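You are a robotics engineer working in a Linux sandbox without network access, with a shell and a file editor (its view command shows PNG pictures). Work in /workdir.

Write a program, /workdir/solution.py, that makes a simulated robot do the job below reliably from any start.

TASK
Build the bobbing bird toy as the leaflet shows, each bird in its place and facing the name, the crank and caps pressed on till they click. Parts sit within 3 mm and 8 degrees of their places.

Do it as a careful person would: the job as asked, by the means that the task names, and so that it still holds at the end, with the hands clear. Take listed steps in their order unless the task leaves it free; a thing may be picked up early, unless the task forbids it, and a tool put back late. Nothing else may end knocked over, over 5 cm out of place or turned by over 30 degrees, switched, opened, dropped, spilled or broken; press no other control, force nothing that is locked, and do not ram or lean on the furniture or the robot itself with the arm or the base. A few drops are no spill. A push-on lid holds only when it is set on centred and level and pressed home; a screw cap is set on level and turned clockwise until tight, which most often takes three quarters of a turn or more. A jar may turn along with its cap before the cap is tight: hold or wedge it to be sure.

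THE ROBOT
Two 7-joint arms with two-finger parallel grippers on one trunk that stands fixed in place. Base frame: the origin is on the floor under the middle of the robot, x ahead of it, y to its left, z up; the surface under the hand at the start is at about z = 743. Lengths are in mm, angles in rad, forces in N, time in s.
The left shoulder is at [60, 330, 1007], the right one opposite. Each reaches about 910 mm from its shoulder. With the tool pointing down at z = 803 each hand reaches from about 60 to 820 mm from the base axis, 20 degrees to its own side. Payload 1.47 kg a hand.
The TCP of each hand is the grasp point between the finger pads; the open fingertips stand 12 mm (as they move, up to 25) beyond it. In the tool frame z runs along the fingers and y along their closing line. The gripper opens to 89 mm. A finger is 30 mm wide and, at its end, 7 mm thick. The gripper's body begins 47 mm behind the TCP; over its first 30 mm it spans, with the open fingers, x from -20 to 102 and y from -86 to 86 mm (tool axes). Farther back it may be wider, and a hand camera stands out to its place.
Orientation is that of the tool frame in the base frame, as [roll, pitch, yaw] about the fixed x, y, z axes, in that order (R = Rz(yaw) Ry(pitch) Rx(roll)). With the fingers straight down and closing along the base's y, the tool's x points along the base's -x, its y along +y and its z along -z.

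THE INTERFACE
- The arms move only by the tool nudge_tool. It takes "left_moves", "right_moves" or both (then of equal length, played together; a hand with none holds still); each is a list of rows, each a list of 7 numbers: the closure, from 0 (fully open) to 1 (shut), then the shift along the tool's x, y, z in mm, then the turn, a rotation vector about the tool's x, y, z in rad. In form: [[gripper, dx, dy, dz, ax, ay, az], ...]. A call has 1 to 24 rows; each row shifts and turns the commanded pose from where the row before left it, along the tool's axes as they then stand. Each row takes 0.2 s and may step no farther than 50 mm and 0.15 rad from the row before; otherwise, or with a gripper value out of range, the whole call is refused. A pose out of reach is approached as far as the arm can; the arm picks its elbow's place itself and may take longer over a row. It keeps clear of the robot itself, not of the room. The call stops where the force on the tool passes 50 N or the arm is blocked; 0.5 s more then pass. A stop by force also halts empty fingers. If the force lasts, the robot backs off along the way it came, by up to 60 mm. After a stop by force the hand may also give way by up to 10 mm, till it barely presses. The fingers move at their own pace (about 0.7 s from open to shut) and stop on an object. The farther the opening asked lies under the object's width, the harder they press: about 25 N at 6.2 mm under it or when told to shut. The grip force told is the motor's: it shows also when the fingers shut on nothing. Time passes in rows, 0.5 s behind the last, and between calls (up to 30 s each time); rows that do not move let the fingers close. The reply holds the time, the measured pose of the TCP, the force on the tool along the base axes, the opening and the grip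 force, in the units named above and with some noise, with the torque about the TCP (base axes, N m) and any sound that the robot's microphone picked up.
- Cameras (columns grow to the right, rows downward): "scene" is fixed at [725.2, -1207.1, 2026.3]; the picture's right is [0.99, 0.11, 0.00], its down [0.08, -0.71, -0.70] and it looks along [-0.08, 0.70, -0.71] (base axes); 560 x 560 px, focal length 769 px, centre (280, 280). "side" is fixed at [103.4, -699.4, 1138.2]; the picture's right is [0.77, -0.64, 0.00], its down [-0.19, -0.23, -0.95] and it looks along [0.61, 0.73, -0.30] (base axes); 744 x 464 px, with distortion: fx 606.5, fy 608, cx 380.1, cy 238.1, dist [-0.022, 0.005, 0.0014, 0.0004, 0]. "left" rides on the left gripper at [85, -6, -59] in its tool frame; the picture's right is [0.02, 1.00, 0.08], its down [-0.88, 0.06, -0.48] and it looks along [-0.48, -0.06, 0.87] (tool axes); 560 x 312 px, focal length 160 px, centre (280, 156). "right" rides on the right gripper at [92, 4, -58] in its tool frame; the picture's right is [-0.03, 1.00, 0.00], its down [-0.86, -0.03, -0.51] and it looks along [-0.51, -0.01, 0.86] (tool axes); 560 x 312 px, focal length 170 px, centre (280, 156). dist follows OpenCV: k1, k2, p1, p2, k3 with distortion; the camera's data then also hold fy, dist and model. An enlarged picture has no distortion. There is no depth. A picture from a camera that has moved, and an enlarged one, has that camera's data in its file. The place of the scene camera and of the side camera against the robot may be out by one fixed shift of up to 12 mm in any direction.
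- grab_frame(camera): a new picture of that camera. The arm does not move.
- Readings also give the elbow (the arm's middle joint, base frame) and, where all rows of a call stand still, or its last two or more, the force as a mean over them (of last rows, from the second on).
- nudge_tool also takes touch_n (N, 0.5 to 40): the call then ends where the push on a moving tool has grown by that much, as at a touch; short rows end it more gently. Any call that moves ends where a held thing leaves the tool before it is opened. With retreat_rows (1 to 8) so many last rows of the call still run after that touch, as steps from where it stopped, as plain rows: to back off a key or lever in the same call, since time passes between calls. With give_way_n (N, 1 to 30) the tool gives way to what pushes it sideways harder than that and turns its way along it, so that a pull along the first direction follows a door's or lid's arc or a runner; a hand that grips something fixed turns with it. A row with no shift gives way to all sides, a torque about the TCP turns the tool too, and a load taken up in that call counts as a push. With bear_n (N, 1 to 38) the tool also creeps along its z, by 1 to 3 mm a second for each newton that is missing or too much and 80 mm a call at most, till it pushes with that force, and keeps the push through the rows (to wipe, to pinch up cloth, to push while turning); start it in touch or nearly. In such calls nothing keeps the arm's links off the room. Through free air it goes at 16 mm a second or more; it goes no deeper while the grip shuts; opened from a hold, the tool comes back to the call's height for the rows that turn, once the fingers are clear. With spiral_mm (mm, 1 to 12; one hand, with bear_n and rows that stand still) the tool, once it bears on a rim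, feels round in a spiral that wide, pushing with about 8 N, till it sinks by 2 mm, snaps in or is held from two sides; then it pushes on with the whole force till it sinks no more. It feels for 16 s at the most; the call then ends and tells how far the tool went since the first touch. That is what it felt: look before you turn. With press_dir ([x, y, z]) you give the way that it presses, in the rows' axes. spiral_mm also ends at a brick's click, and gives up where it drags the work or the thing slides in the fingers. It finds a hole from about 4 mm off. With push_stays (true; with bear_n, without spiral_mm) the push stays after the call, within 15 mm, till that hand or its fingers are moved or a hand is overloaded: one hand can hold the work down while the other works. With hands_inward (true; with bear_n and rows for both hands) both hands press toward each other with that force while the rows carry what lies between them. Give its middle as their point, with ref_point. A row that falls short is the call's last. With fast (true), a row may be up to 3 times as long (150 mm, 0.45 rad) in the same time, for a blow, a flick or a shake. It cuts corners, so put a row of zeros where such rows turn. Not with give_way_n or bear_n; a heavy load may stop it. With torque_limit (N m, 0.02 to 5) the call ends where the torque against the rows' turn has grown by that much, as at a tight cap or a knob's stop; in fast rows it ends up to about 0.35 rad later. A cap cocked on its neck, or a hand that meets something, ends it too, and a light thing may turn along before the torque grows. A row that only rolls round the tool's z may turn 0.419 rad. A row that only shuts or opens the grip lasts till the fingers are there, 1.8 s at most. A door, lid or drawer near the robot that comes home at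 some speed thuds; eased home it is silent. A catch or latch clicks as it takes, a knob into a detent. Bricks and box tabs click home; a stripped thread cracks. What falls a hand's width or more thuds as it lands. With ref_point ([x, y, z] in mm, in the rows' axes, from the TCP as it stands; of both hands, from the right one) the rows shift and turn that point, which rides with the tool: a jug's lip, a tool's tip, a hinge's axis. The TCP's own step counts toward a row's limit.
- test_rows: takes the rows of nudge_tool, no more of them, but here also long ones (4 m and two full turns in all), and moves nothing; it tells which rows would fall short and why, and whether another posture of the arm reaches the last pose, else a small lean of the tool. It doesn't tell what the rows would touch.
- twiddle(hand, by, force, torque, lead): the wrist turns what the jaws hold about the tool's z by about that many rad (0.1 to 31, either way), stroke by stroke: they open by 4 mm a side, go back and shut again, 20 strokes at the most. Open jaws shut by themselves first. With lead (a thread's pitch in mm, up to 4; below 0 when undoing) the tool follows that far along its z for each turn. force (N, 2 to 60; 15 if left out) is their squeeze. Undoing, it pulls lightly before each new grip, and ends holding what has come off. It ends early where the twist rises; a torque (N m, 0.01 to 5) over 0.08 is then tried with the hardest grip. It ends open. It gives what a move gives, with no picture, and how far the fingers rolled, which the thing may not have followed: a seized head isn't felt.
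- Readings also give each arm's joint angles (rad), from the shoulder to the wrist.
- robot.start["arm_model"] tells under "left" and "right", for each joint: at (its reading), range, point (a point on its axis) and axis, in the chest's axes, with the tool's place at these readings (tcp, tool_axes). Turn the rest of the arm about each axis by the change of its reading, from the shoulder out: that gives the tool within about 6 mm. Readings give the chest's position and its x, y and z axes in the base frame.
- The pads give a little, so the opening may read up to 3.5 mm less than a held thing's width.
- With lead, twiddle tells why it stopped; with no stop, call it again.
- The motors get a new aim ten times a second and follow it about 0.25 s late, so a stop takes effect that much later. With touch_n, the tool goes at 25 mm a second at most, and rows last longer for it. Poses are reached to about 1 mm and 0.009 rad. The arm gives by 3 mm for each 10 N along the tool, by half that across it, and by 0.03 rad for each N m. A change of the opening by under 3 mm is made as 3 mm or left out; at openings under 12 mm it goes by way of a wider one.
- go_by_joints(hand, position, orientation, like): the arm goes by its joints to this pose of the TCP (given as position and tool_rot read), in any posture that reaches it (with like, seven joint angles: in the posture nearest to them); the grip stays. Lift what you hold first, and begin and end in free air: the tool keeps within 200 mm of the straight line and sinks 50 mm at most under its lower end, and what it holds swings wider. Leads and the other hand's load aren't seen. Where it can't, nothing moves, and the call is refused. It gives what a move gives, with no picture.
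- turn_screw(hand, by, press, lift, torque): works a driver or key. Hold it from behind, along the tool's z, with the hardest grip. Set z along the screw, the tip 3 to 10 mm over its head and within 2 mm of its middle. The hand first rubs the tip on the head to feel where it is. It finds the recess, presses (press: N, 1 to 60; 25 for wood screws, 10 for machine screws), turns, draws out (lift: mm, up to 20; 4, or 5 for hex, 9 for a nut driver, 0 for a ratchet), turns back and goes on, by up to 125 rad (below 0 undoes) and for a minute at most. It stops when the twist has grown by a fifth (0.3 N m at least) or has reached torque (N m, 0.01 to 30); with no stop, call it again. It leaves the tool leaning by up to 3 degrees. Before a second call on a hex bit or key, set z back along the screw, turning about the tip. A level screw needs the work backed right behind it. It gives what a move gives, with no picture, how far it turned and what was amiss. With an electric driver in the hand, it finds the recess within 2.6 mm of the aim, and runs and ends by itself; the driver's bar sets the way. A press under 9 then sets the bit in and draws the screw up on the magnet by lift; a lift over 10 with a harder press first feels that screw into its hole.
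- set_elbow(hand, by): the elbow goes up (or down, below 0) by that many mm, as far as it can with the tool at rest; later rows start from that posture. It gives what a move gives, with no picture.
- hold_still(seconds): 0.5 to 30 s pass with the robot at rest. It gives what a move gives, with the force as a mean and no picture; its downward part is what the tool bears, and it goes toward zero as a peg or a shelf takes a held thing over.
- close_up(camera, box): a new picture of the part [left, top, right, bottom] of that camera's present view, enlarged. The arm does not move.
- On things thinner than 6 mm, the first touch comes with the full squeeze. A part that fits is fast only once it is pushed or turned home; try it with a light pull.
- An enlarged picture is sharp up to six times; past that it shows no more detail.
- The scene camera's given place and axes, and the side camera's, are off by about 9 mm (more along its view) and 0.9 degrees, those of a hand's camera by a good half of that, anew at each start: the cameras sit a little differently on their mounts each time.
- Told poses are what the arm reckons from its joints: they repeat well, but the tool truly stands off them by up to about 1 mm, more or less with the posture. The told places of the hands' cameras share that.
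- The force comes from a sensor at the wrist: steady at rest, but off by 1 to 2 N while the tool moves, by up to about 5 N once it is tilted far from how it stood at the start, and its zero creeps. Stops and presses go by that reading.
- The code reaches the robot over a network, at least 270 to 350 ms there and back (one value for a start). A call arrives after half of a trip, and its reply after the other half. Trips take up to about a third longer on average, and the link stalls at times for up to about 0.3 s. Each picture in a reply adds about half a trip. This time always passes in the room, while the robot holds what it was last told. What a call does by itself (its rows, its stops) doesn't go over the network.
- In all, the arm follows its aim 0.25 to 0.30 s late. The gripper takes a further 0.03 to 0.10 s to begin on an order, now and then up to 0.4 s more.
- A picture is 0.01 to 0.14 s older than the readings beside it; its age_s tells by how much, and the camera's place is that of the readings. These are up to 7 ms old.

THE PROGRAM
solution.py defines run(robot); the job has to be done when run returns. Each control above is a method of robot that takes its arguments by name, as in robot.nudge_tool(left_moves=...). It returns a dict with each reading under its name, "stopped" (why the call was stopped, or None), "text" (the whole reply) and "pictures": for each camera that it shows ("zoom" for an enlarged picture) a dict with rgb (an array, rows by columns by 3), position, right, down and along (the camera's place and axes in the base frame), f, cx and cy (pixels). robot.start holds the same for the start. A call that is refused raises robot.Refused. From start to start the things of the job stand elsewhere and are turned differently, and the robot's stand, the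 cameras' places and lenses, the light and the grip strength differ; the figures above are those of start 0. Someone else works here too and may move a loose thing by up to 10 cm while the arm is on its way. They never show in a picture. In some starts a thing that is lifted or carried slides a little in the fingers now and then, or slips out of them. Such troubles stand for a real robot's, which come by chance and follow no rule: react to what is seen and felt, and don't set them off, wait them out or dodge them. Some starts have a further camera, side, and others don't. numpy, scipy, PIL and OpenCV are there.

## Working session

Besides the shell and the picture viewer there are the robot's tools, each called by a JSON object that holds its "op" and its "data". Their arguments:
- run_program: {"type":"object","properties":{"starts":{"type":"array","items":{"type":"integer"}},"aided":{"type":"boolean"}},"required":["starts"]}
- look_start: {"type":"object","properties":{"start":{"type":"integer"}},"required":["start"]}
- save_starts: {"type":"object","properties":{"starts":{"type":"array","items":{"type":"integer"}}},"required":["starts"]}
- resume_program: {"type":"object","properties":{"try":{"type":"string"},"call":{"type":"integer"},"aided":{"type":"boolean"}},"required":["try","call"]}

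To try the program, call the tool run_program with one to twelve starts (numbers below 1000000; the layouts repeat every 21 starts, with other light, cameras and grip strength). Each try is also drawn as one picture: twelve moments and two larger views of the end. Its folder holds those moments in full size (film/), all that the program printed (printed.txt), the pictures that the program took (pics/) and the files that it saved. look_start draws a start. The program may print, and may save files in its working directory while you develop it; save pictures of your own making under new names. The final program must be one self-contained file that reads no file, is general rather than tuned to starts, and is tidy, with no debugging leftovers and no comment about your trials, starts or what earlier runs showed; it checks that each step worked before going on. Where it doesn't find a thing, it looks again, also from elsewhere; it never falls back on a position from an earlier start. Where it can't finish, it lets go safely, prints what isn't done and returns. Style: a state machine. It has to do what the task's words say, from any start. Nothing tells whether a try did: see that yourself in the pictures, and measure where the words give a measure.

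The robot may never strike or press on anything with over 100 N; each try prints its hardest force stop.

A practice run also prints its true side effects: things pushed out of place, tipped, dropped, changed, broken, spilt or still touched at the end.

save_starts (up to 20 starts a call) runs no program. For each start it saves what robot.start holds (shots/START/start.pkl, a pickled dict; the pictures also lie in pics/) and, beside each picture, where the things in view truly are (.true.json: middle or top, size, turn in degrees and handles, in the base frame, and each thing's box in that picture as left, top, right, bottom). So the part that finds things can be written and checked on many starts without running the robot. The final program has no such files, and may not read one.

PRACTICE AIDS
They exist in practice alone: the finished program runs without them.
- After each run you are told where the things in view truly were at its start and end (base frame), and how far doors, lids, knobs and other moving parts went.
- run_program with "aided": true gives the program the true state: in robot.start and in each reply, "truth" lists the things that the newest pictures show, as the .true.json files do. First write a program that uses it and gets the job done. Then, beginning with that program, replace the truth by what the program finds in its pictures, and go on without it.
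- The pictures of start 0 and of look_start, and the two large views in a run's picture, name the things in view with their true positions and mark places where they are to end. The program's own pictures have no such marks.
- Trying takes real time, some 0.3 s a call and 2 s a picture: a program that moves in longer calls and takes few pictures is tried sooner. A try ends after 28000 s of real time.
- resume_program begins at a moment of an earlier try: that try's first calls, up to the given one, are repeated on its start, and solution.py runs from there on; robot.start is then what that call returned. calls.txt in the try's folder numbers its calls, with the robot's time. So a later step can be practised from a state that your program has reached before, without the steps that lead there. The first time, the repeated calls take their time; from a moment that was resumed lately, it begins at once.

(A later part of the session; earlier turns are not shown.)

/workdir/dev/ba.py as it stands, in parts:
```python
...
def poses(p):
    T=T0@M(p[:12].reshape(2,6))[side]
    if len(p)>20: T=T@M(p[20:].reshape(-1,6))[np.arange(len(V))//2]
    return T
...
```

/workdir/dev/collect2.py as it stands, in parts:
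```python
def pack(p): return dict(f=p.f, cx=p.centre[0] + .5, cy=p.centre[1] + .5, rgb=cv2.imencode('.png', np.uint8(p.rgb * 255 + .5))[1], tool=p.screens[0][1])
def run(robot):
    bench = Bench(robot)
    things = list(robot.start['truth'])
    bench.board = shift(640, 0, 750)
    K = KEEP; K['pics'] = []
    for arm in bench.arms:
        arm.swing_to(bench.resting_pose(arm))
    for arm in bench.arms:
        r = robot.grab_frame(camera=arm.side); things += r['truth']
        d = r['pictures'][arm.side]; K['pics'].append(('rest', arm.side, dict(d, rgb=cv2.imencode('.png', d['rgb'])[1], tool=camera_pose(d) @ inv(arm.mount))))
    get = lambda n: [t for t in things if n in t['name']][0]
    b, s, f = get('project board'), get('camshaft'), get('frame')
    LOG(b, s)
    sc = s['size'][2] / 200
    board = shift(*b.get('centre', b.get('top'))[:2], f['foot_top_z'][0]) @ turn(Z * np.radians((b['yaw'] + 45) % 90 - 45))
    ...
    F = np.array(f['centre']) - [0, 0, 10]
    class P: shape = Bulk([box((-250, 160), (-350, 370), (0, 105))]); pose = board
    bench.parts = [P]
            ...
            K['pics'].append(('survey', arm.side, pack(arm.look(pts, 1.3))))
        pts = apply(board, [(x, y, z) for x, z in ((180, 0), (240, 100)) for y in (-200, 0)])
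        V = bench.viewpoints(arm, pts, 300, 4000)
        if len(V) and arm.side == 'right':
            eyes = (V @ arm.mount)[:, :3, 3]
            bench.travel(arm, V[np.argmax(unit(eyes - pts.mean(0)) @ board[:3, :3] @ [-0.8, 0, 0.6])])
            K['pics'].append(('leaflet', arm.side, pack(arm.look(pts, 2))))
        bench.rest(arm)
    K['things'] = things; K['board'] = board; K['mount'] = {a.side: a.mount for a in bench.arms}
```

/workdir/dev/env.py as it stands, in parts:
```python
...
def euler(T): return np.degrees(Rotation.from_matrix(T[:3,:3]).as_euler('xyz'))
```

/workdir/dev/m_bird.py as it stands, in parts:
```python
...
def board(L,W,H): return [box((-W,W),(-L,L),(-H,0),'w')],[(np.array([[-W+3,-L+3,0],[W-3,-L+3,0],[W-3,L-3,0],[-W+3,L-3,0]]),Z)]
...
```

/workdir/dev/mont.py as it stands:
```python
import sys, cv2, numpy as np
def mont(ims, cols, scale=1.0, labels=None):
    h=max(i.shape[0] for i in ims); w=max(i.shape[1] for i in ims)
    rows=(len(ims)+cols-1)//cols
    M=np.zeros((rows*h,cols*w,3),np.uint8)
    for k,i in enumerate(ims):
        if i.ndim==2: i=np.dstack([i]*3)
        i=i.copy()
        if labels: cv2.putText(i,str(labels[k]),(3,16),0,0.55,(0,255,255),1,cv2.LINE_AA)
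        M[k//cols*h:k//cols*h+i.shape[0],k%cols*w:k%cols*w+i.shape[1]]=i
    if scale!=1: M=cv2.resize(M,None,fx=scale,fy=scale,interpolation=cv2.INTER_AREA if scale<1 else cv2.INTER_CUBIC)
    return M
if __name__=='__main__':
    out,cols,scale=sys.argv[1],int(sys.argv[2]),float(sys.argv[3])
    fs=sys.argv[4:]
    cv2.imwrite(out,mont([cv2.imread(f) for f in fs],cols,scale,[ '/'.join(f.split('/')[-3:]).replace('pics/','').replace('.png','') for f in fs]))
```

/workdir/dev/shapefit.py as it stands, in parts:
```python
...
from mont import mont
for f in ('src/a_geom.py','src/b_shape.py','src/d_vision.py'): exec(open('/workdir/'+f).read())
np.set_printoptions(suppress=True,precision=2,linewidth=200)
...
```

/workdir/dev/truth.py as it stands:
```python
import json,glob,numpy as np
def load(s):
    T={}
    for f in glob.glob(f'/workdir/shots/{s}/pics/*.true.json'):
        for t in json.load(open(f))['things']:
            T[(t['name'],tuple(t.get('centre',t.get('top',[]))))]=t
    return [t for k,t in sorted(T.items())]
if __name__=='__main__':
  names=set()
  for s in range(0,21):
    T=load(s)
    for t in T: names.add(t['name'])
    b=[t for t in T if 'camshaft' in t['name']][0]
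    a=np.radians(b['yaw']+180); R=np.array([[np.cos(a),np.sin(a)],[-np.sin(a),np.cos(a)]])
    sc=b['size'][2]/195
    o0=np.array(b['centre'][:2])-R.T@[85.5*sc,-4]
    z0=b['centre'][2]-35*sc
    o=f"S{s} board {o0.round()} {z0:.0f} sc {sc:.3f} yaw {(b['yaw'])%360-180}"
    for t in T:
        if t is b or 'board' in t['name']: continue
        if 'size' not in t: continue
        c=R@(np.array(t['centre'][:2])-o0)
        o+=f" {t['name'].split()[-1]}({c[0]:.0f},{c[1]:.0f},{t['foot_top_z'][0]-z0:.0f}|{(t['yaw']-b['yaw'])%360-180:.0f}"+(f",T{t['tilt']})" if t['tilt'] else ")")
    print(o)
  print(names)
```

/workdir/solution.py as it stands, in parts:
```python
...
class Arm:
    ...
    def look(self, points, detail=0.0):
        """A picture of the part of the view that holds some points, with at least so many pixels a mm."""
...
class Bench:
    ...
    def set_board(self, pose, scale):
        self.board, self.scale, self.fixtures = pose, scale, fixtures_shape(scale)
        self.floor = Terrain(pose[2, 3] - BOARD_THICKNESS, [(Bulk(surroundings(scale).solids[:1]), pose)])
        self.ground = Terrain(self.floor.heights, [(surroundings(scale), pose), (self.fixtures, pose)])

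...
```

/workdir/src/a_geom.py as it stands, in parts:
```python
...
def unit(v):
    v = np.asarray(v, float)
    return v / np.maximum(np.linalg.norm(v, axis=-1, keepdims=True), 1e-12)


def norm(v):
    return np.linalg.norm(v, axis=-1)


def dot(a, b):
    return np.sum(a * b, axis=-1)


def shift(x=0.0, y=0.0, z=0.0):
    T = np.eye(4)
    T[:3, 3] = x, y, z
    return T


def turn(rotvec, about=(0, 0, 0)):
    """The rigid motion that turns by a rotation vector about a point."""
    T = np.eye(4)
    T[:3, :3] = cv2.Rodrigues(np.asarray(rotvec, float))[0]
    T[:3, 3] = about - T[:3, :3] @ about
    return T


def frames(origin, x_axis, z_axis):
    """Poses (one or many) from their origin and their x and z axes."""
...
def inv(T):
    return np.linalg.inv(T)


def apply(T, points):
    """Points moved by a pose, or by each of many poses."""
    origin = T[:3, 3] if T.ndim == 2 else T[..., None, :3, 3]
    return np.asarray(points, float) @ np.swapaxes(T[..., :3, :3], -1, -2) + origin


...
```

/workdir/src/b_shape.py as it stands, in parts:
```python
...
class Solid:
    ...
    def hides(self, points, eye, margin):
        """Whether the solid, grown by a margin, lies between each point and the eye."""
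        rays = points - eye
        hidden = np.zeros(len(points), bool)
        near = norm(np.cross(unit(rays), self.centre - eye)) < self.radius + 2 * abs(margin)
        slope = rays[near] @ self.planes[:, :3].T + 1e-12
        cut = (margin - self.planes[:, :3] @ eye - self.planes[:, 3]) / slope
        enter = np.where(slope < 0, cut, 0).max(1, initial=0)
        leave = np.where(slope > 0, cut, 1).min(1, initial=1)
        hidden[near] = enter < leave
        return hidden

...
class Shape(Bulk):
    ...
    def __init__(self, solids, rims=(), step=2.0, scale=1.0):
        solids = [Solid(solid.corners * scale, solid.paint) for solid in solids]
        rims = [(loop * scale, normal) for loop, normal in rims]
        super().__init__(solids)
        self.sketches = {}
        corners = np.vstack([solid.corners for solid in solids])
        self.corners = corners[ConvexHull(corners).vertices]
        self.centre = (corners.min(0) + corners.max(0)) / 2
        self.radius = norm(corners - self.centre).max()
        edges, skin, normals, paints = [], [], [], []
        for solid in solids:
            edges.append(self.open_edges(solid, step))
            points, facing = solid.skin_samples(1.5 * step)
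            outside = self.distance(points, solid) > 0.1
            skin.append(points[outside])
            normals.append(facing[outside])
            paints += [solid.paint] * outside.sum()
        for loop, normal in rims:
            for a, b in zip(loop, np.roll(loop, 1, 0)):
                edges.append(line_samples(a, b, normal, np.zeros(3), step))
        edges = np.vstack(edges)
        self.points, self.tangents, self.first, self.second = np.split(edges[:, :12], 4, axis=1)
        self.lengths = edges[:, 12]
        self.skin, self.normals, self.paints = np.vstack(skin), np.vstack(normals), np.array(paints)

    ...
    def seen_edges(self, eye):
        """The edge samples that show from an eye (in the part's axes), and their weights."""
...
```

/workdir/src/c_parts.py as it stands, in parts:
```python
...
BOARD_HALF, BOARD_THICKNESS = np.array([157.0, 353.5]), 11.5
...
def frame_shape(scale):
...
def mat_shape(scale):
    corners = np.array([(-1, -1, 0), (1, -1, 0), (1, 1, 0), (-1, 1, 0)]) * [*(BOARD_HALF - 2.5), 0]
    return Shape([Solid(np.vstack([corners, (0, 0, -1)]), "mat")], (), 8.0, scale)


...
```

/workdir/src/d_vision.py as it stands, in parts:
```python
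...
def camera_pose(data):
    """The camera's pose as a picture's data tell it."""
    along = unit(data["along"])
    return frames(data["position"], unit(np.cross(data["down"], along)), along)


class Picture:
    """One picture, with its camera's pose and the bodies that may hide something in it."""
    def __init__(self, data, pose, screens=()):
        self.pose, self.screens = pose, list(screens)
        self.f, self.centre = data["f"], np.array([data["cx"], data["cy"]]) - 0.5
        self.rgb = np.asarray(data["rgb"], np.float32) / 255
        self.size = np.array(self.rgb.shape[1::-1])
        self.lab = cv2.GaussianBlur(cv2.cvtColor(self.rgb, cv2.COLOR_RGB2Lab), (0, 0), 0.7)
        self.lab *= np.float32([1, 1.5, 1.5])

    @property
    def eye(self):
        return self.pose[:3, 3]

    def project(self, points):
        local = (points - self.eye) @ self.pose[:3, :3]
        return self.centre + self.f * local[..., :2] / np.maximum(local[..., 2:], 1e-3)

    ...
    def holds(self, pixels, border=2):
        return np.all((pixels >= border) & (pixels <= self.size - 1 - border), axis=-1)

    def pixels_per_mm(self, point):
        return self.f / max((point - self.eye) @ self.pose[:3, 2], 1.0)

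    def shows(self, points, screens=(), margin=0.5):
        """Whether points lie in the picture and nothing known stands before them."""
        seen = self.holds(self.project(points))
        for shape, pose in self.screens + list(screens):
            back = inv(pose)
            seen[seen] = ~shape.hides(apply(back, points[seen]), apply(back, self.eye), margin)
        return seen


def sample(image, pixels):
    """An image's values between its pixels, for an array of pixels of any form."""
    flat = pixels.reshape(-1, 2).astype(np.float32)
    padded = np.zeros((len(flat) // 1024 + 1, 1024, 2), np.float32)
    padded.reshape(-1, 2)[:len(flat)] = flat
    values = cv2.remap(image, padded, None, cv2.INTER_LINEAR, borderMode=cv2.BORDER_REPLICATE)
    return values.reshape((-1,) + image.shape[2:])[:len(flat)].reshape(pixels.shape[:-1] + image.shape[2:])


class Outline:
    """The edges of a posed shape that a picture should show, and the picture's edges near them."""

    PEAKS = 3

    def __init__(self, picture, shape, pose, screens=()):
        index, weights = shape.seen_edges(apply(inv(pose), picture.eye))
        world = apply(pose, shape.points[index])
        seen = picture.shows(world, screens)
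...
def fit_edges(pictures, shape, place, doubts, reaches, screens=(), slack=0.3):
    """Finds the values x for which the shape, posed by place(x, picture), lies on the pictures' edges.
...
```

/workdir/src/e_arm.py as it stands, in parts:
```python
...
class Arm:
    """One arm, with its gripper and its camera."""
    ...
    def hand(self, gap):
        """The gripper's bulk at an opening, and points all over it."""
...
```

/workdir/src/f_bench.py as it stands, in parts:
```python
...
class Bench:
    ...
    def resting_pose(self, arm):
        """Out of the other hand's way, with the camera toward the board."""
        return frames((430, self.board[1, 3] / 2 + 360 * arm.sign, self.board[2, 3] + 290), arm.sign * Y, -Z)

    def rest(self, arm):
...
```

View /workdir/v/a.png

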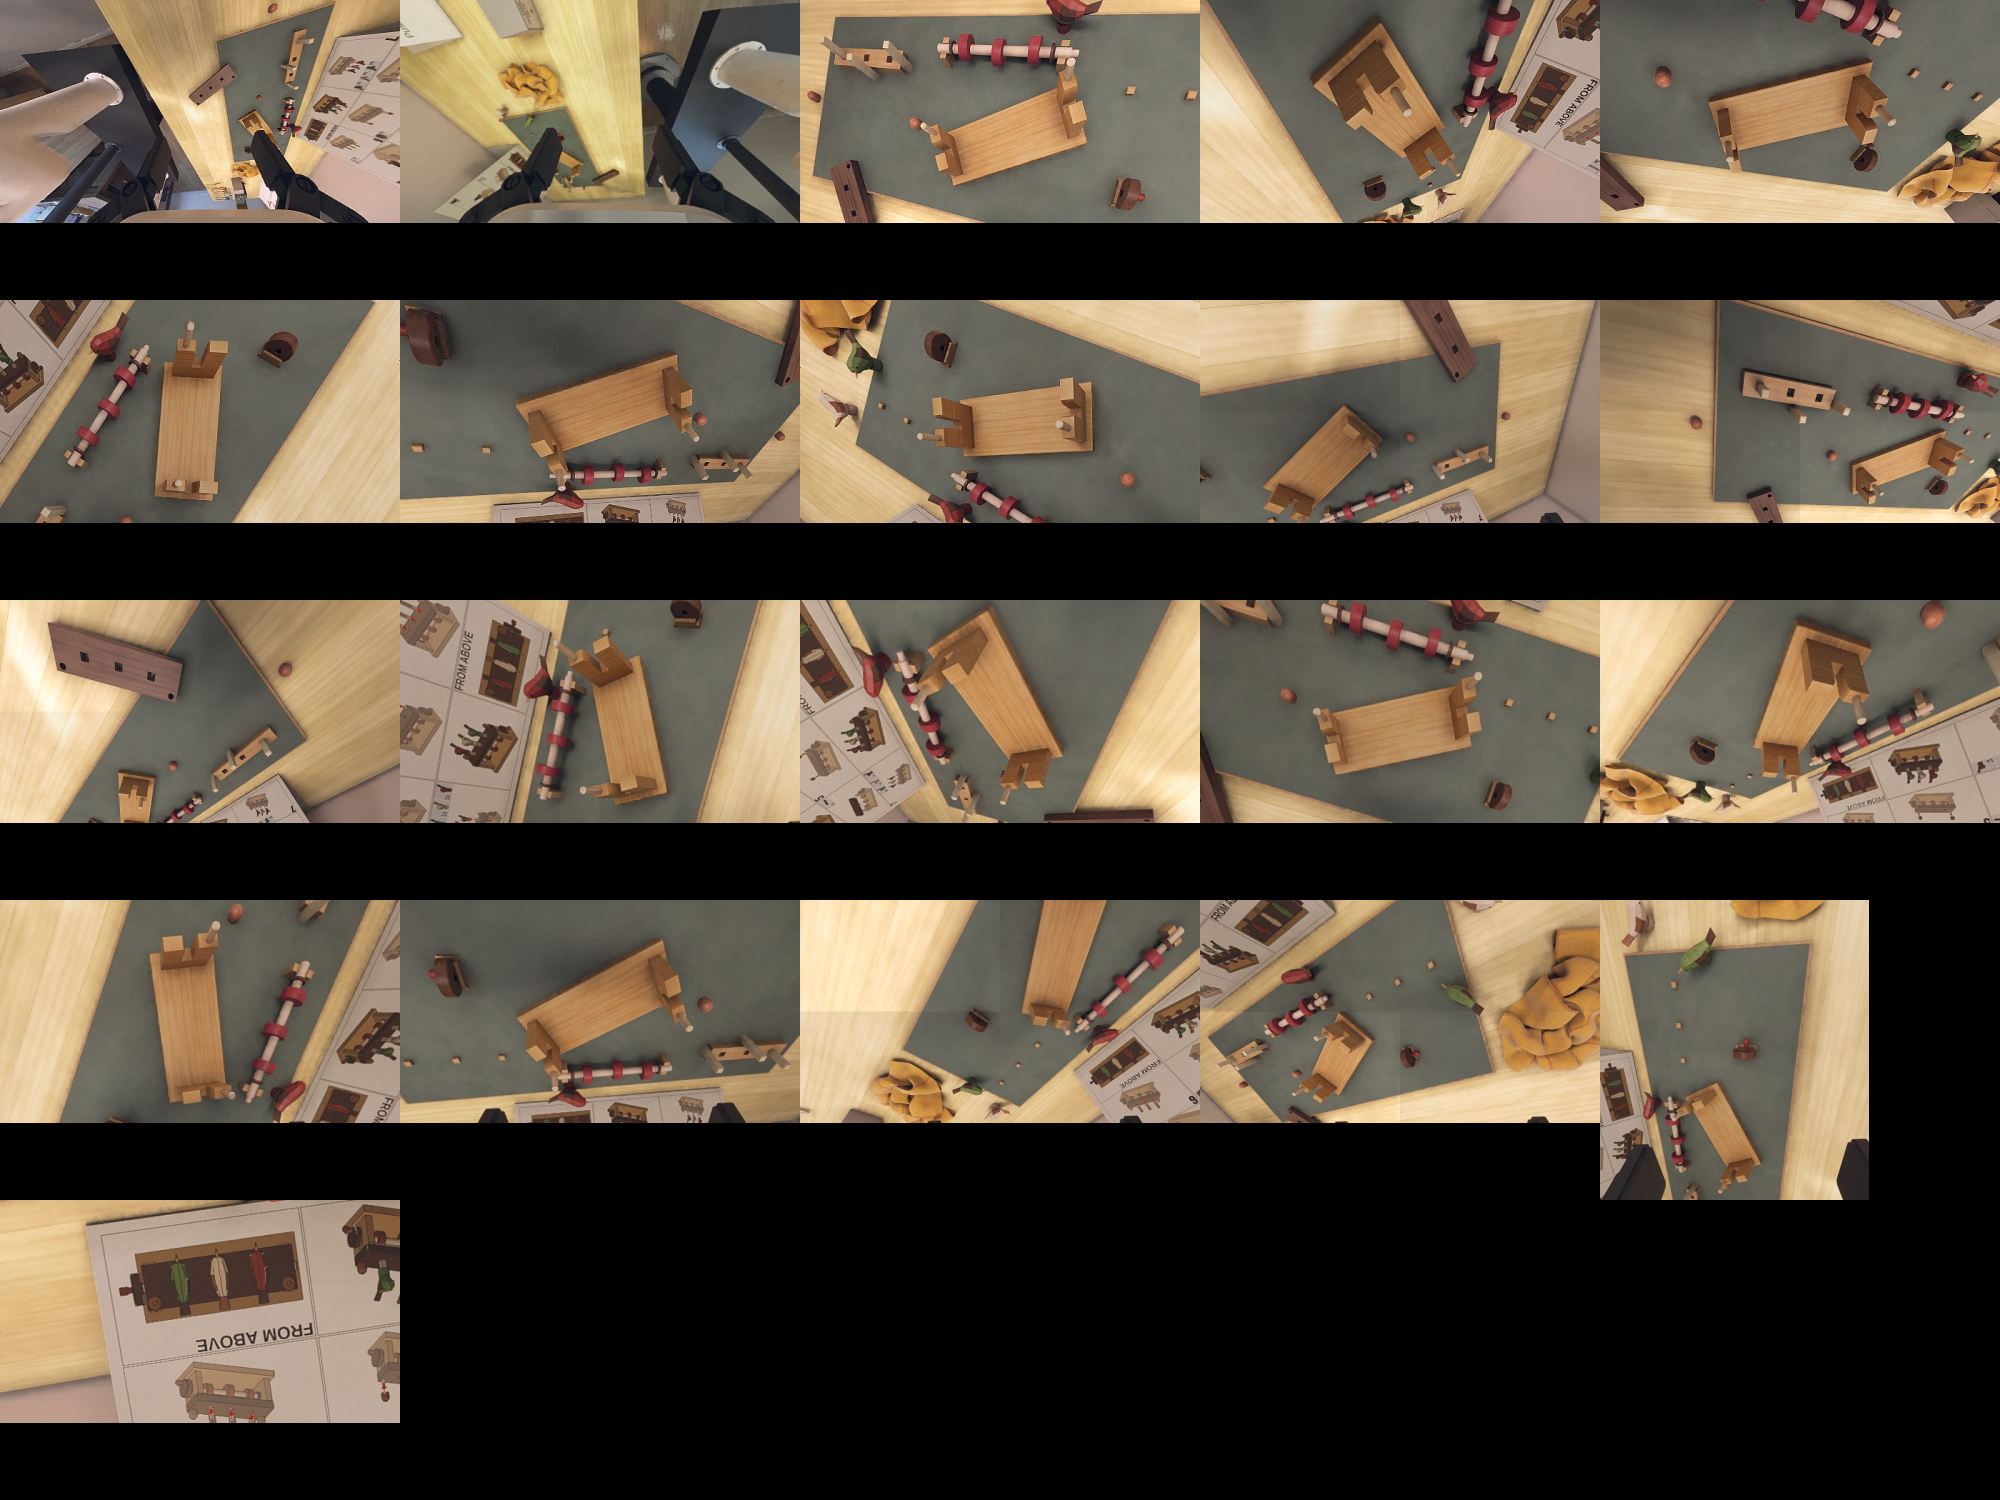

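```bash
cd /workdir && cat >> dev/env.py <<'E'
def true_board(s):
    T=truth.load(s%21 if s>39 else s); sh=[t for t in T if 'camshaft' in t['name']][0]; cr=[t for t in T if 'crank' in t['name']][0]; f=[t for t in T if 'frame' in t['name']][0]
    sc=sh['size'][2]/200; b=[t for t in T if 'project board' in t['name']]
    yaw=(b[0]['yaw']+45)%90-45 if b else cr['yaw'] if s%21!=18 else 4
    B=turn(Z*np.radians(yaw)); B[:3,3]=np.array(sh['centre'])-B[:3,:3]@[88*sc,-4,0]
    if b: B[:2,3]=b[0]['centre'][:2]
    B[2,3]=f['foot_top_z'][0]
    return B,sc,T
E
python - <<'E'
exec(open('dev/env.py').read())
for s in range(40):
    B,sc,T=true_board(s); st=pickle.load(open(f'shots/{s}/start.pkl','rb')); o=f'{s} {B[:3,3].round()} {sc:.3f}'
    for h in ('left','right'):
        p=Picture(st['pictures'][h],camera_pose(st['pictures'][h]))
        for xs in ((-140,100),(-260,-180)):
            g=apply(B,[(x,y,0) for x in np.linspace(*xs,12) for y in np.linspace(-320,320,30)]); px=p.project(g); px=px[p.holds(px)]
            o+=' '+str((np.median(sample(p.rgb,px),0)*255).astype(int))
    print(o)
E
```

```text
0 [670. -71. 754.] 0.975 [107 108  91] [222 188 130] [60 66 58] [131 114  79]
1 [669. 144. 743.] 0.945 [115 123 107] [182 167 117] [96 98 84] [153 132  92]
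2 [616.  41. 750.] 0.985 [92 97 81] [221 175 146] [79 91 76] [184 153 127]
3 [663. -52. 746.] 1.005 [104  97  81] [190 148 100] [101 101  90] [182 147 110]
4 [604. -70. 747.] 1.000 [98 98 81] [165 144 111] [72 73 60] [129 105  81]
5 [631. -75. 751.] 1.015 [ 95 104  89] [192 163 130] [96 94 85] [184 143 126]
6 [700.  97. 756.] 0.970 [98 96 82] [191 160 121] [107 110  87] [209 176 123]
7 [700.  61. 756.] 1.005 [ 96 101  95] [183 166 105] [107 110  88] [194 175  90]
8 [646.  53. 754.] 1.020 [127 125 109] [219 181 159] [100  97  81] [186 141 117]
9 [617. -85. 759.] 1.000 [102 106 101] [219 203 178] [83 80 68] [187 153 122]
10 [667. 163. 748.] 1.000 [110 118  97] [212 190 127] [116 115 105] [223 179 130]
11 [645. -49. 753.] 1.000 [81 75 64] [213 157 109] [77 72 61] [215 157 115]
12 [673. -79. 762.] 0.995 [112 118  95] [251 207 147] [91 93 75] [204 153 109]
13 [678.   4. 750.] 0.970 [116 119 104] [185 166 141] [110 117 106] [175 157 133]
14 [625. -38. 742.] 0.965 [102  97  78] [179 143 115] [96 94 75] [179 144 113]
15 [645. -18. 747.] 0.970 [ 99 108  89] [204 176 115] [110 114  99] [219 185 136]
16 [642.  39. 743.] 1.020 [77 75 64] [171 129  86] [84 88 74] [179 149 103]
17 [639. -40. 754.] 0.970 [86 96 77] [190 157 116] [90 89 75] [197 142 109]
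18 [644. -31. 755.] 0.965 [108 113  92] [253 237 160] [97 97 78] [238 199 123]
19 [623. -29. 742.] 0.955 [120 121 104] [216 181 146] [ 97 109  93] [174 152 116]
20 [607.  40. 754.] 0.945 [95 96 74] [235 193 121] [114 112  90] [253 213 142]
21 [670. -71. 754.] 0.975 [93 88 76] [184 145 110] [83 86 68] [152 131  90]
22 [669. 144. 743.] 0.945 [94 91 77] [183 151 122] [91 90 80] [174 145 121]
23 [616.  41. 750.] 0.985 [89 96 87] [181 158 134] [79 91 80] [155 144 115]
24 [663. -52. 746.] 1.005 [94 96 71] [171 141 107] [105 110  83] [184 154 119]
25 [604. -70. 747.] 1.000 [90 95 76] [165 147 106] [103 107  82] [189 163 109]
26 [631. -75. 751.] 1.015 [121 119  95] [253 202 156] [103 106  87] [223 166 135]
27 [700.  97. 756.] 0.970 [104  98  88] [193 155 125] [121 119 101] [215 189 148]
28 [700.  61. 756.] 1.005 [98 96 80] [179 156 122] [105 109  89] [185 172 131]
29 [647.  53. 754.] 1.020 [77 83 72] [190 155 127] [85 83 68] [215 146 114]
30 [617. -85. 759.] 1.000 [122 123 101] [206 170 135] [118 112  94] [202 153 125]
31 [668. 164. 748.] 1.000 [109 109  92] [207 173 153] [115 115  95] [218 175 154]
32 [645. -50. 753.] 1.000 [123 126  98] [238 212 154] [111 116  99] [218 190 155]
33 [673. -78. 762.] 0.995 [134 138 111] [246 226 188] [140 148 125] [252 245 212]
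34 [677.   4. 750.] 0.970 [101 103  89] [219 190 130] [98 99 77] [212 179 108]
35 [625. -38. 742.] 0.965 [ 97 101  79] [209 171 127] [ 95 107  99] [200 185 161]
36 [645. -18. 747.] 0.970 [ 92 105  88] [156 137 116] [75 79 69] [126 102  90]
37 [643.  39. 743.] 1.020 [ 94 104  93] [188 181 138] [92 93 81] [189 164 117]
38 [639. -40. 754.] 0.970 [128 113  91] [221 167  94] [110 106  82] [188 156  91]
39 [644. -31. 755.] 0.965 [116 115 102] [235 192 137] [101 106  88] [198 169 107]
```

```bash
cd /workdir && python - <<'E'
s=open('src/b_shape.py').read()
s=s.replace("        self.sketches = {}\n","")
open('src/b_shape.py','w').write(s)
s=open('src/d_vision.py').read()
s=s.replace('''        self.lab *= np.float32([1, 1.5, 1.5])
''','''        self.lab *= np.float32([1, 1.5, 1.5])
        self.edge_maps = {}
''')
s=s.replace('''        return seen


def sample''','''        return seen

    def edge_map(self, reach):
        """For each of eight directions, how clear an edge runs within reach (pixels) of each pixel."""
        reach = int(np.clip(round(reach), 1, 12))
        if reach not in self.edge_maps:
            dx, dy = (cv2.Sobel(self.lab, cv2.CV_32F, *order, scale=1 / 8) for order in ((1, 0), (0, 1)))
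            even, odd = dot(dy, dy) - dot(dx, dx), -2 * dot(dx, dy)
            slope, doubled = np.hypot(even, odd) ** 0.5, np.arctan2(odd, even)
            clarity = np.clip(1.3 * (slope - 0.7) / (slope + 1.5), 0, 1)
            disc = cv2.getStructuringElement(cv2.MORPH_ELLIPSE, (2 * reach + 1, 2 * reach + 1))
            layers = []
            for angle in np.arange(8, dtype=np.float32) * np.float32(np.pi / 4):
                layer = clarity * np.clip(2.5 * np.cos(doubled - angle) - 1.2, 0, 1)
                layers.append(np.uint8(200 * cv2.blur(cv2.dilate(layer, disc), (reach | 1, reach | 1)) + 55 * layer))
            self.edge_maps[reach] = np.array(layers)
        return self.edge_maps[reach]


def sample''')
s+='''

def match_edges(picture, shape, poses, spots, reach, count=64):
    """How much of the shape's outline a picture has, for each pose shifted to each of some nearby spots."""
    middle = spots.mean(0)
    layers = picture.edge_map(reach * picture.pixels_per_mm(middle))
    shifts = np.float32((spots - middle) @ picture.pose[:3, :3])
    scores = np.zeros((len(poses), len(spots)))
    for k, pose in enumerate(inv(picture.pose) @ shift(*middle) @ poses):
        index, weights = shape.seen_edges(inv(pose)[:3, 3])
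        points, tangents = apply(pose, shape.points[index]), shape.tangents[index] @ pose[:3, :3].T
        along = tangents[:, :2] - points[:, :2] * tangents[:, 2:] / points[:, 2:]
        run = np.cumsum(weights * shape.lengths[index] * norm(along))
        picked = np.searchsorted(run, (np.arange(count) + 0.5) * run[-1] / count)
        direction = np.round(np.arctan2(along[picked, 1], along[picked, 0]) * 8 / np.pi).astype(int) % 8
        x, y, z = np.float32(points[picked]).T[:, None] + shifts.T[..., None]
        columns = np.clip(picture.f * x / z + (picture.centre[0] + 0.5), 0, picture.size[0] - 1).astype(int)
        rows = np.clip(picture.f * y / z + (picture.centre[1] + 0.5), 0, picture.size[1] - 1).astype(int)
        scores[k] = layers[direction, rows, columns].mean(1) / 255
    return scores


def search(pictures, shape, poses, spots, reach, screens=(), count=1):
    """The likeliest distinct placings of a shape: one of the poses, shifted to one of the spots."""
    scores, views = np.zeros((len(poses), len(spots))), np.full(len(spots), 0.3)
    cells = np.unique(spots[:, :2] // (40 * reach), axis=0, return_inverse=True)[1].ravel()
    middles = spots + apply(poses, shape.centre[None]).mean(0)
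    for picture in pictures:
        seen = picture.shows(middles, screens)
        views += seen
        for cell in np.unique(cells[seen]):
            chosen = seen & (cells == cell)
            scores[:, chosen] += match_edges(picture, shape, poses, spots[chosen], reach)
    best, found = scores.max(0, initial=0) / views, []
    while len(found) < count and best.max(initial=0) > 0:
        k = best.argmax()
        found.append((best[k], shift(*spots[k]) @ poses[scores[:, k].argmax()]))
        best[norm(spots - spots[k]) < 4 * reach] = 0
    return found


def grid(xs, ys, step, z=0.0):
    """Points spread over a level rectangle."""
    x, y = np.mgrid[xs[0]:xs[1] + 1e-6:step, ys[0]:ys[1] + 1e-6:step].reshape(2, -1)
    return np.c_[x, y, np.full(len(x), z)]


def headings(pose, degrees):
    """A pose turned about the upright through the origin by each of some angles."""
    return np.array([turn(Z * angle) @ pose for angle in np.radians(degrees)])
'''
open('src/d_vision.py','w').write(s)
s=open('src/f_bench.py').read()
s=s.replace('''        return frames((430, self.board[1, 3] / 2 + 360 * arm.sign, self.board[2, 3] + 290), arm.sign * Y, -Z)
''','''        place = (430, self.board[1, 3] / 2 + 320 * arm.sign, self.board[2, 3] + 300)
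        return frames(place, unit((-0.7, 0.7 * arm.sign, 0)), -Z) @ turn(-0.3 * Y)
''')
open('src/f_bench.py','w').write(s)
E
cat > src/g_sight.py <<'E'


# --------------------------------------------------------------------------- finding things


def stretch(factor):
    return np.diag([factor, factor, factor, 1.0])


def find_board(pictures, height):
    """The board's pose and scale: its mat is the dark oblong with bright table all round."""
    step, shape, best = 5, mat_shape(1.0), (-np.inf,)
    inner, outer = (tuple(((2 * BOARD_HALF[::-1] * share + extra) // step).astype(int) | 1)
                    for share, extra in ((0.98, 0), (0.98, 70)))
    for heading in headings(np.eye(4), np.arange(-30, 31, 3)):
        points = apply(shift(640, 0, height) @ heading, grid((-400, 400), (-750, 750), step))
        brightness, views = np.zeros((2, len(points)))
        for picture in pictures:
            seen, red = picture.shows(points), sample(picture.rgb, picture.project(points))[:, 0]
            brightness += seen * np.clip(red / np.percentile(red[seen], 75) - 0.72, -0.2, 0.2)
            views += seen
        chart = (brightness / np.maximum(views, 1)).reshape(800 // step + 1, -1)
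        within, around = (cv2.boxFilter(chart, -1, size, normalize=False, borderType=cv2.BORDER_CONSTANT).ravel()
                          for size in (inner, outer))
        contrast = around - 1.4 * within
        if contrast.max() > best[0]:
            best = (contrast.max(), shift(*points[contrast.argmax()]) @ heading)
    pose = best[1]

    def place(x, picture):
        return shift(*x[:3]) @ pose @ turn(Z * x[3]) @ stretch(0.98 + x[4])

    x, found = fit_edges(pictures, shape, place, [30, 30, 10, 0.1, 0.03], (25, 15, 8, 5), slack=4)
    return place([*x[:4], 0.02], None), 0.98 + x[4], found.max()
E
cat > /tmp/x/t1.py <<'E'
exec(open('/workdir/dev/env.py').read())
for s in range(0,40):
    B,sc,T=true_board(s); st=pickle.load(open(f'shots/{s}/start.pkl','rb'))
    class R: start=st
    arms=[Arm(R,h) for h in ('left','right')]
    for a in arms: a.lens.screens=[(a.hand(a.gap)[0],a.pose)]
    t=time.time(); P=[a.lens for a in arms]
    b,k,f=find_board(P,752); t1=time.time()
    F=[t for t in T if 'frame' in t['name']][0]
    r=search(P,frame_shape(.98),headings(np.eye(4),np.arange(0,180,6)),apply(b,grid((-160,100),(-220,220),6)),5,count=2)
    print(s,(b-B)[:3,3].round(),(euler(b)-euler(B))[2].round(1),round(k-sc,3),f.round(2),'%.1f %.1f'%(t1-t,time.time()-t1),[round(float(x[0]),2) for x in r],(r[0][1][:2,3]-F['centre'][:2]).round(),round((euler(r[0][1])[2]-F['yaw']+90)%180-90))
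E
python /tmp/x/t1.py
```

```text
Traceback (most recent call last):
  File "/tmp/x/t1.py", line 8, in <module>
    b,k,f=find_board(P,752); t1=time.time()
          ~~~~~~~~~~^^^^^^^
  File "/workdir/src/g_sight.py", line 20, in find_board
    brightness += seen * np.clip(red / np.percentile(red[seen], 75) - 0.72, -0.2, 0.2)
                                       ~~~~~~~~~~~~~^^^^^^^^^^^^^^^
IndexError: index -1 is out of bounds for axis 0 with size 0
```

```bash
cd /workdir && sed -i 's/        hidden\[near\] = enter < leave/        hidden[near] = (0 < enter) \& (enter < leave)/' src/b_shape.py && python /tmp/x/t1.py
```

```text
0 [ 5.  2. -9.] 0.1 0.011 0.84 2.0 0.7 [0.77, 0.56] [5. 2.] 0
1 [ 4.  6. -1.] -0.5 -0.005 0.9 1.8 0.8 [0.56, 0.42] [ 7. -5.] -2
2 [ 1. -1.  3.] 0.4 -0.013 0.89 2.0 0.7 [0.71, 0.48] [0. 4.] 0
3 [-15.   3.   1.] 0.5 -0.014 0.88 1.9 0.8 [0.7, 0.51] [-1.  1.] 2
4 [7. 3. 2.] 0.5 -0.007 0.86 2.0 0.8 [0.69, 0.52] [ 9. -0.] 1
5 [-18.  -0.  17.] -0.2 -0.047 0.79 2.0 0.7 [0.72, 0.52] [-15.   3.] 1
6 [ 6. -3. -7.] -0.5 0.028 0.9 1.7 0.9 [0.69, 0.53] [ 8. -1.] 0
7 [ -5. -25.   1.] 0.3 -0.018 0.87 1.8 0.8 [0.66, 0.55] [-2. -2.] 1
8 [-1. -5. -5.] 0.7 0.008 0.8 2.0 0.7 [0.6, 0.54] [  9. -11.] -1
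9 [ 3. -4. -0.] -0.0 -0.003 0.92 1.9 0.7 [0.7, 0.55] [-0. -3.] 2
10 [-15.   2.  -1.] -0.1 -0.031 0.84 1.4 0.7 [0.51, 0.51] [ 9. 16.] 1
11 [ 3. -5. -4.] -0.2 -0.011 0.87 1.7 0.7 [0.67, 0.59] [ 2. -8.] -2
12 [ 3.  1. -6.] 0.3 -0.018 0.9 1.9 0.7 [0.56, 0.49] [9. 3.] -1
13 [8. 1. 3.] 0.4 0.008 0.86 2.1 0.9 [0.63, 0.49] [15.  1.] -4
14 [-9. -5.  6.] 0.4 -0.014 0.82 1.8 0.7 [0.68, 0.48] [1. 6.] 0
15 [ 9. -2. -6.] 0.1 0.006 0.9 1.9 0.8 [0.68, 0.58] [ 5. -0.] 1
16 [-3.  3.  1.] -0.2 -0.01 0.9 1.8 0.7 [0.69, 0.52] [1. 0.] 0
17 [-3. -1.  5.] 0.4 -0.012 0.83 1.9 0.7 [0.73, 0.56] [-4. -4.] 2
18 [-4. -1.  7.] 0.3 0.001 0.9 1.9 0.7 [0.72, 0.54] [-4. -5.] 0
19 [-1.  0.  2.] 0.4 -0.01 0.88 1.7 0.7 [0.69, 0.48] [6. 5.] -1
20 [ 10.  -8. -10.] 0.3 0.027 0.89 1.9 0.7 [0.74, 0.49] [17. -2.] 0
21 [ 3. -1. -3.] -0.5 -0.002 0.85 1.8 0.7 [0.77, 0.56] [ 2. -1.] 0
22 [-5. -3. -1.] -0.4 0.003 0.81 1.9 0.7 [0.65, 0.53] [7. 6.] -2
23 [5. 1. 3.] 1.0 0.003 0.86 1.8 0.7 [0.67, 0.47] [4. 5.] 0
24 [-1. -5. -6.] 0.9 0.001 0.85 1.9 0.7 [0.62, 0.52] [ 6. -6.] 2
25 [-1. -3. -4.] 0.5 -0.001 0.87 2.0 0.7 [0.72, 0.58] [ 1. -0.] 1
26 [-4. -1. -5.] -0.3 -0.015 0.81 2.1 0.7 [0.69, 0.55] [-1. -3.] -5
27 [ 8. -0. -9.] 0.0 0.008 0.84 1.7 0.9 [0.59, 0.53] [ 4. 31.] 0
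28 [ -1. -20.   7.] 0.2 -0.015 0.89 1.9 0.8 [0.66, 0.57] [2. 3.] 1
29 [ 1. -0.  1.] 0.0 -0.016 0.89 1.9 0.7 [0.66, 0.57] [ 1. -4.] -1
30 [-1.  8.  8.] -0.5 -0.026 0.92 2.0 0.7 [0.65, 0.5] [ 2. 10.] -4
31 [-8. -3.  4.] 0.9 -0.015 0.83 1.7 0.7 [0.67, 0.54] [-5.  1.] 1
32 [-7.  9.  2.] 0.3 -0.024 0.84 1.8 0.7 [0.73, 0.54] [-2.  4.] -2
33 [-2. -4. -3.] -0.1 -0.006 0.86 1.9 0.7 [0.65, 0.53] [-1. -2.] -1
34 [ 3. -9. -9.] 0.3 0.034 0.79 1.8 0.9 [0.69, 0.54] [ 4. -3.] 2
35 [-5. -4.  7.] 0.3 -0.008 0.8 1.8 0.7 [0.71, 0.5] [-1.  1.] 0
36 [-2. -3.  4.] 0.1 -0.016 0.9 1.9 0.8 [0.66, 0.49] [-6. -1.] -5
37 [-9.  5.  5.] 0.3 -0.026 0.91 1.9 0.7 [0.72, 0.55] [-4.  2.] 0
38 [  7.   2. -13.] 0.2 -0.002 0.88 1.9 0.7 [0.75, 0.55] [6. 1.] 2
39 [-0.  0. -2.] 0.3 -0.008 0.91 2.0 0.7 [0.72, 0.53] [-1.  2.] 0
```

```bash
cd /workdir && python - <<'E'
s=open('src/g_sight.py').read()
s=s.replace("[30, 30, 10, 0.1, 0.03]","[30, 30, 3, 0.1, 0.03]")
open('src/g_sight.py','w').write(s)
s=open('dev/collect2.py').read()
a=s.index("    for arm in bench.arms:\n        r = robot.grab"); b=s.index("    class P:")
s=s[:a]+'''    P = [arm.look(grid((430, 860), (-480, 560), 40, 750)) for arm in bench.arms]
    K['pics'] += [('rest', a.side, pack(p)) for a, p in zip(bench.arms, P)]
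    board, sc, f = find_board(P, 752)
    bench.set_board(board, sc)
    spots = apply(board, grid((-160, 100), (-220, 220), 6))
    P = [arm.look(np.vstack([spots, spots + 100 * Z])) for arm in bench.arms]
    K['pics'] += [('mid', a.side, pack(p)) for a, p in zip(bench.arms, P)]
    r = search(P, frame_shape(.98), headings(np.eye(4), np.arange(0, 180, 6)), spots, 5, count=2)
    K['frame'] = r[0][1]
    print(board[:3, 3].round(), sc, f, [x[0] for x in r], r[0][1][:3, 3].round())
    F = r[0][1][:3, 3] + 40 * Z
'''+s[b:]
s=s.replace("    things = list(robot.start['truth'])\n","").replace("K['things'] = things; ","")
open('dev/collect2.py','w').write(s)
E
cat src/*.py dev/collect2.py dev/record.py > solution.py; rm -rf runs/007*
```

```text
(no output)
```

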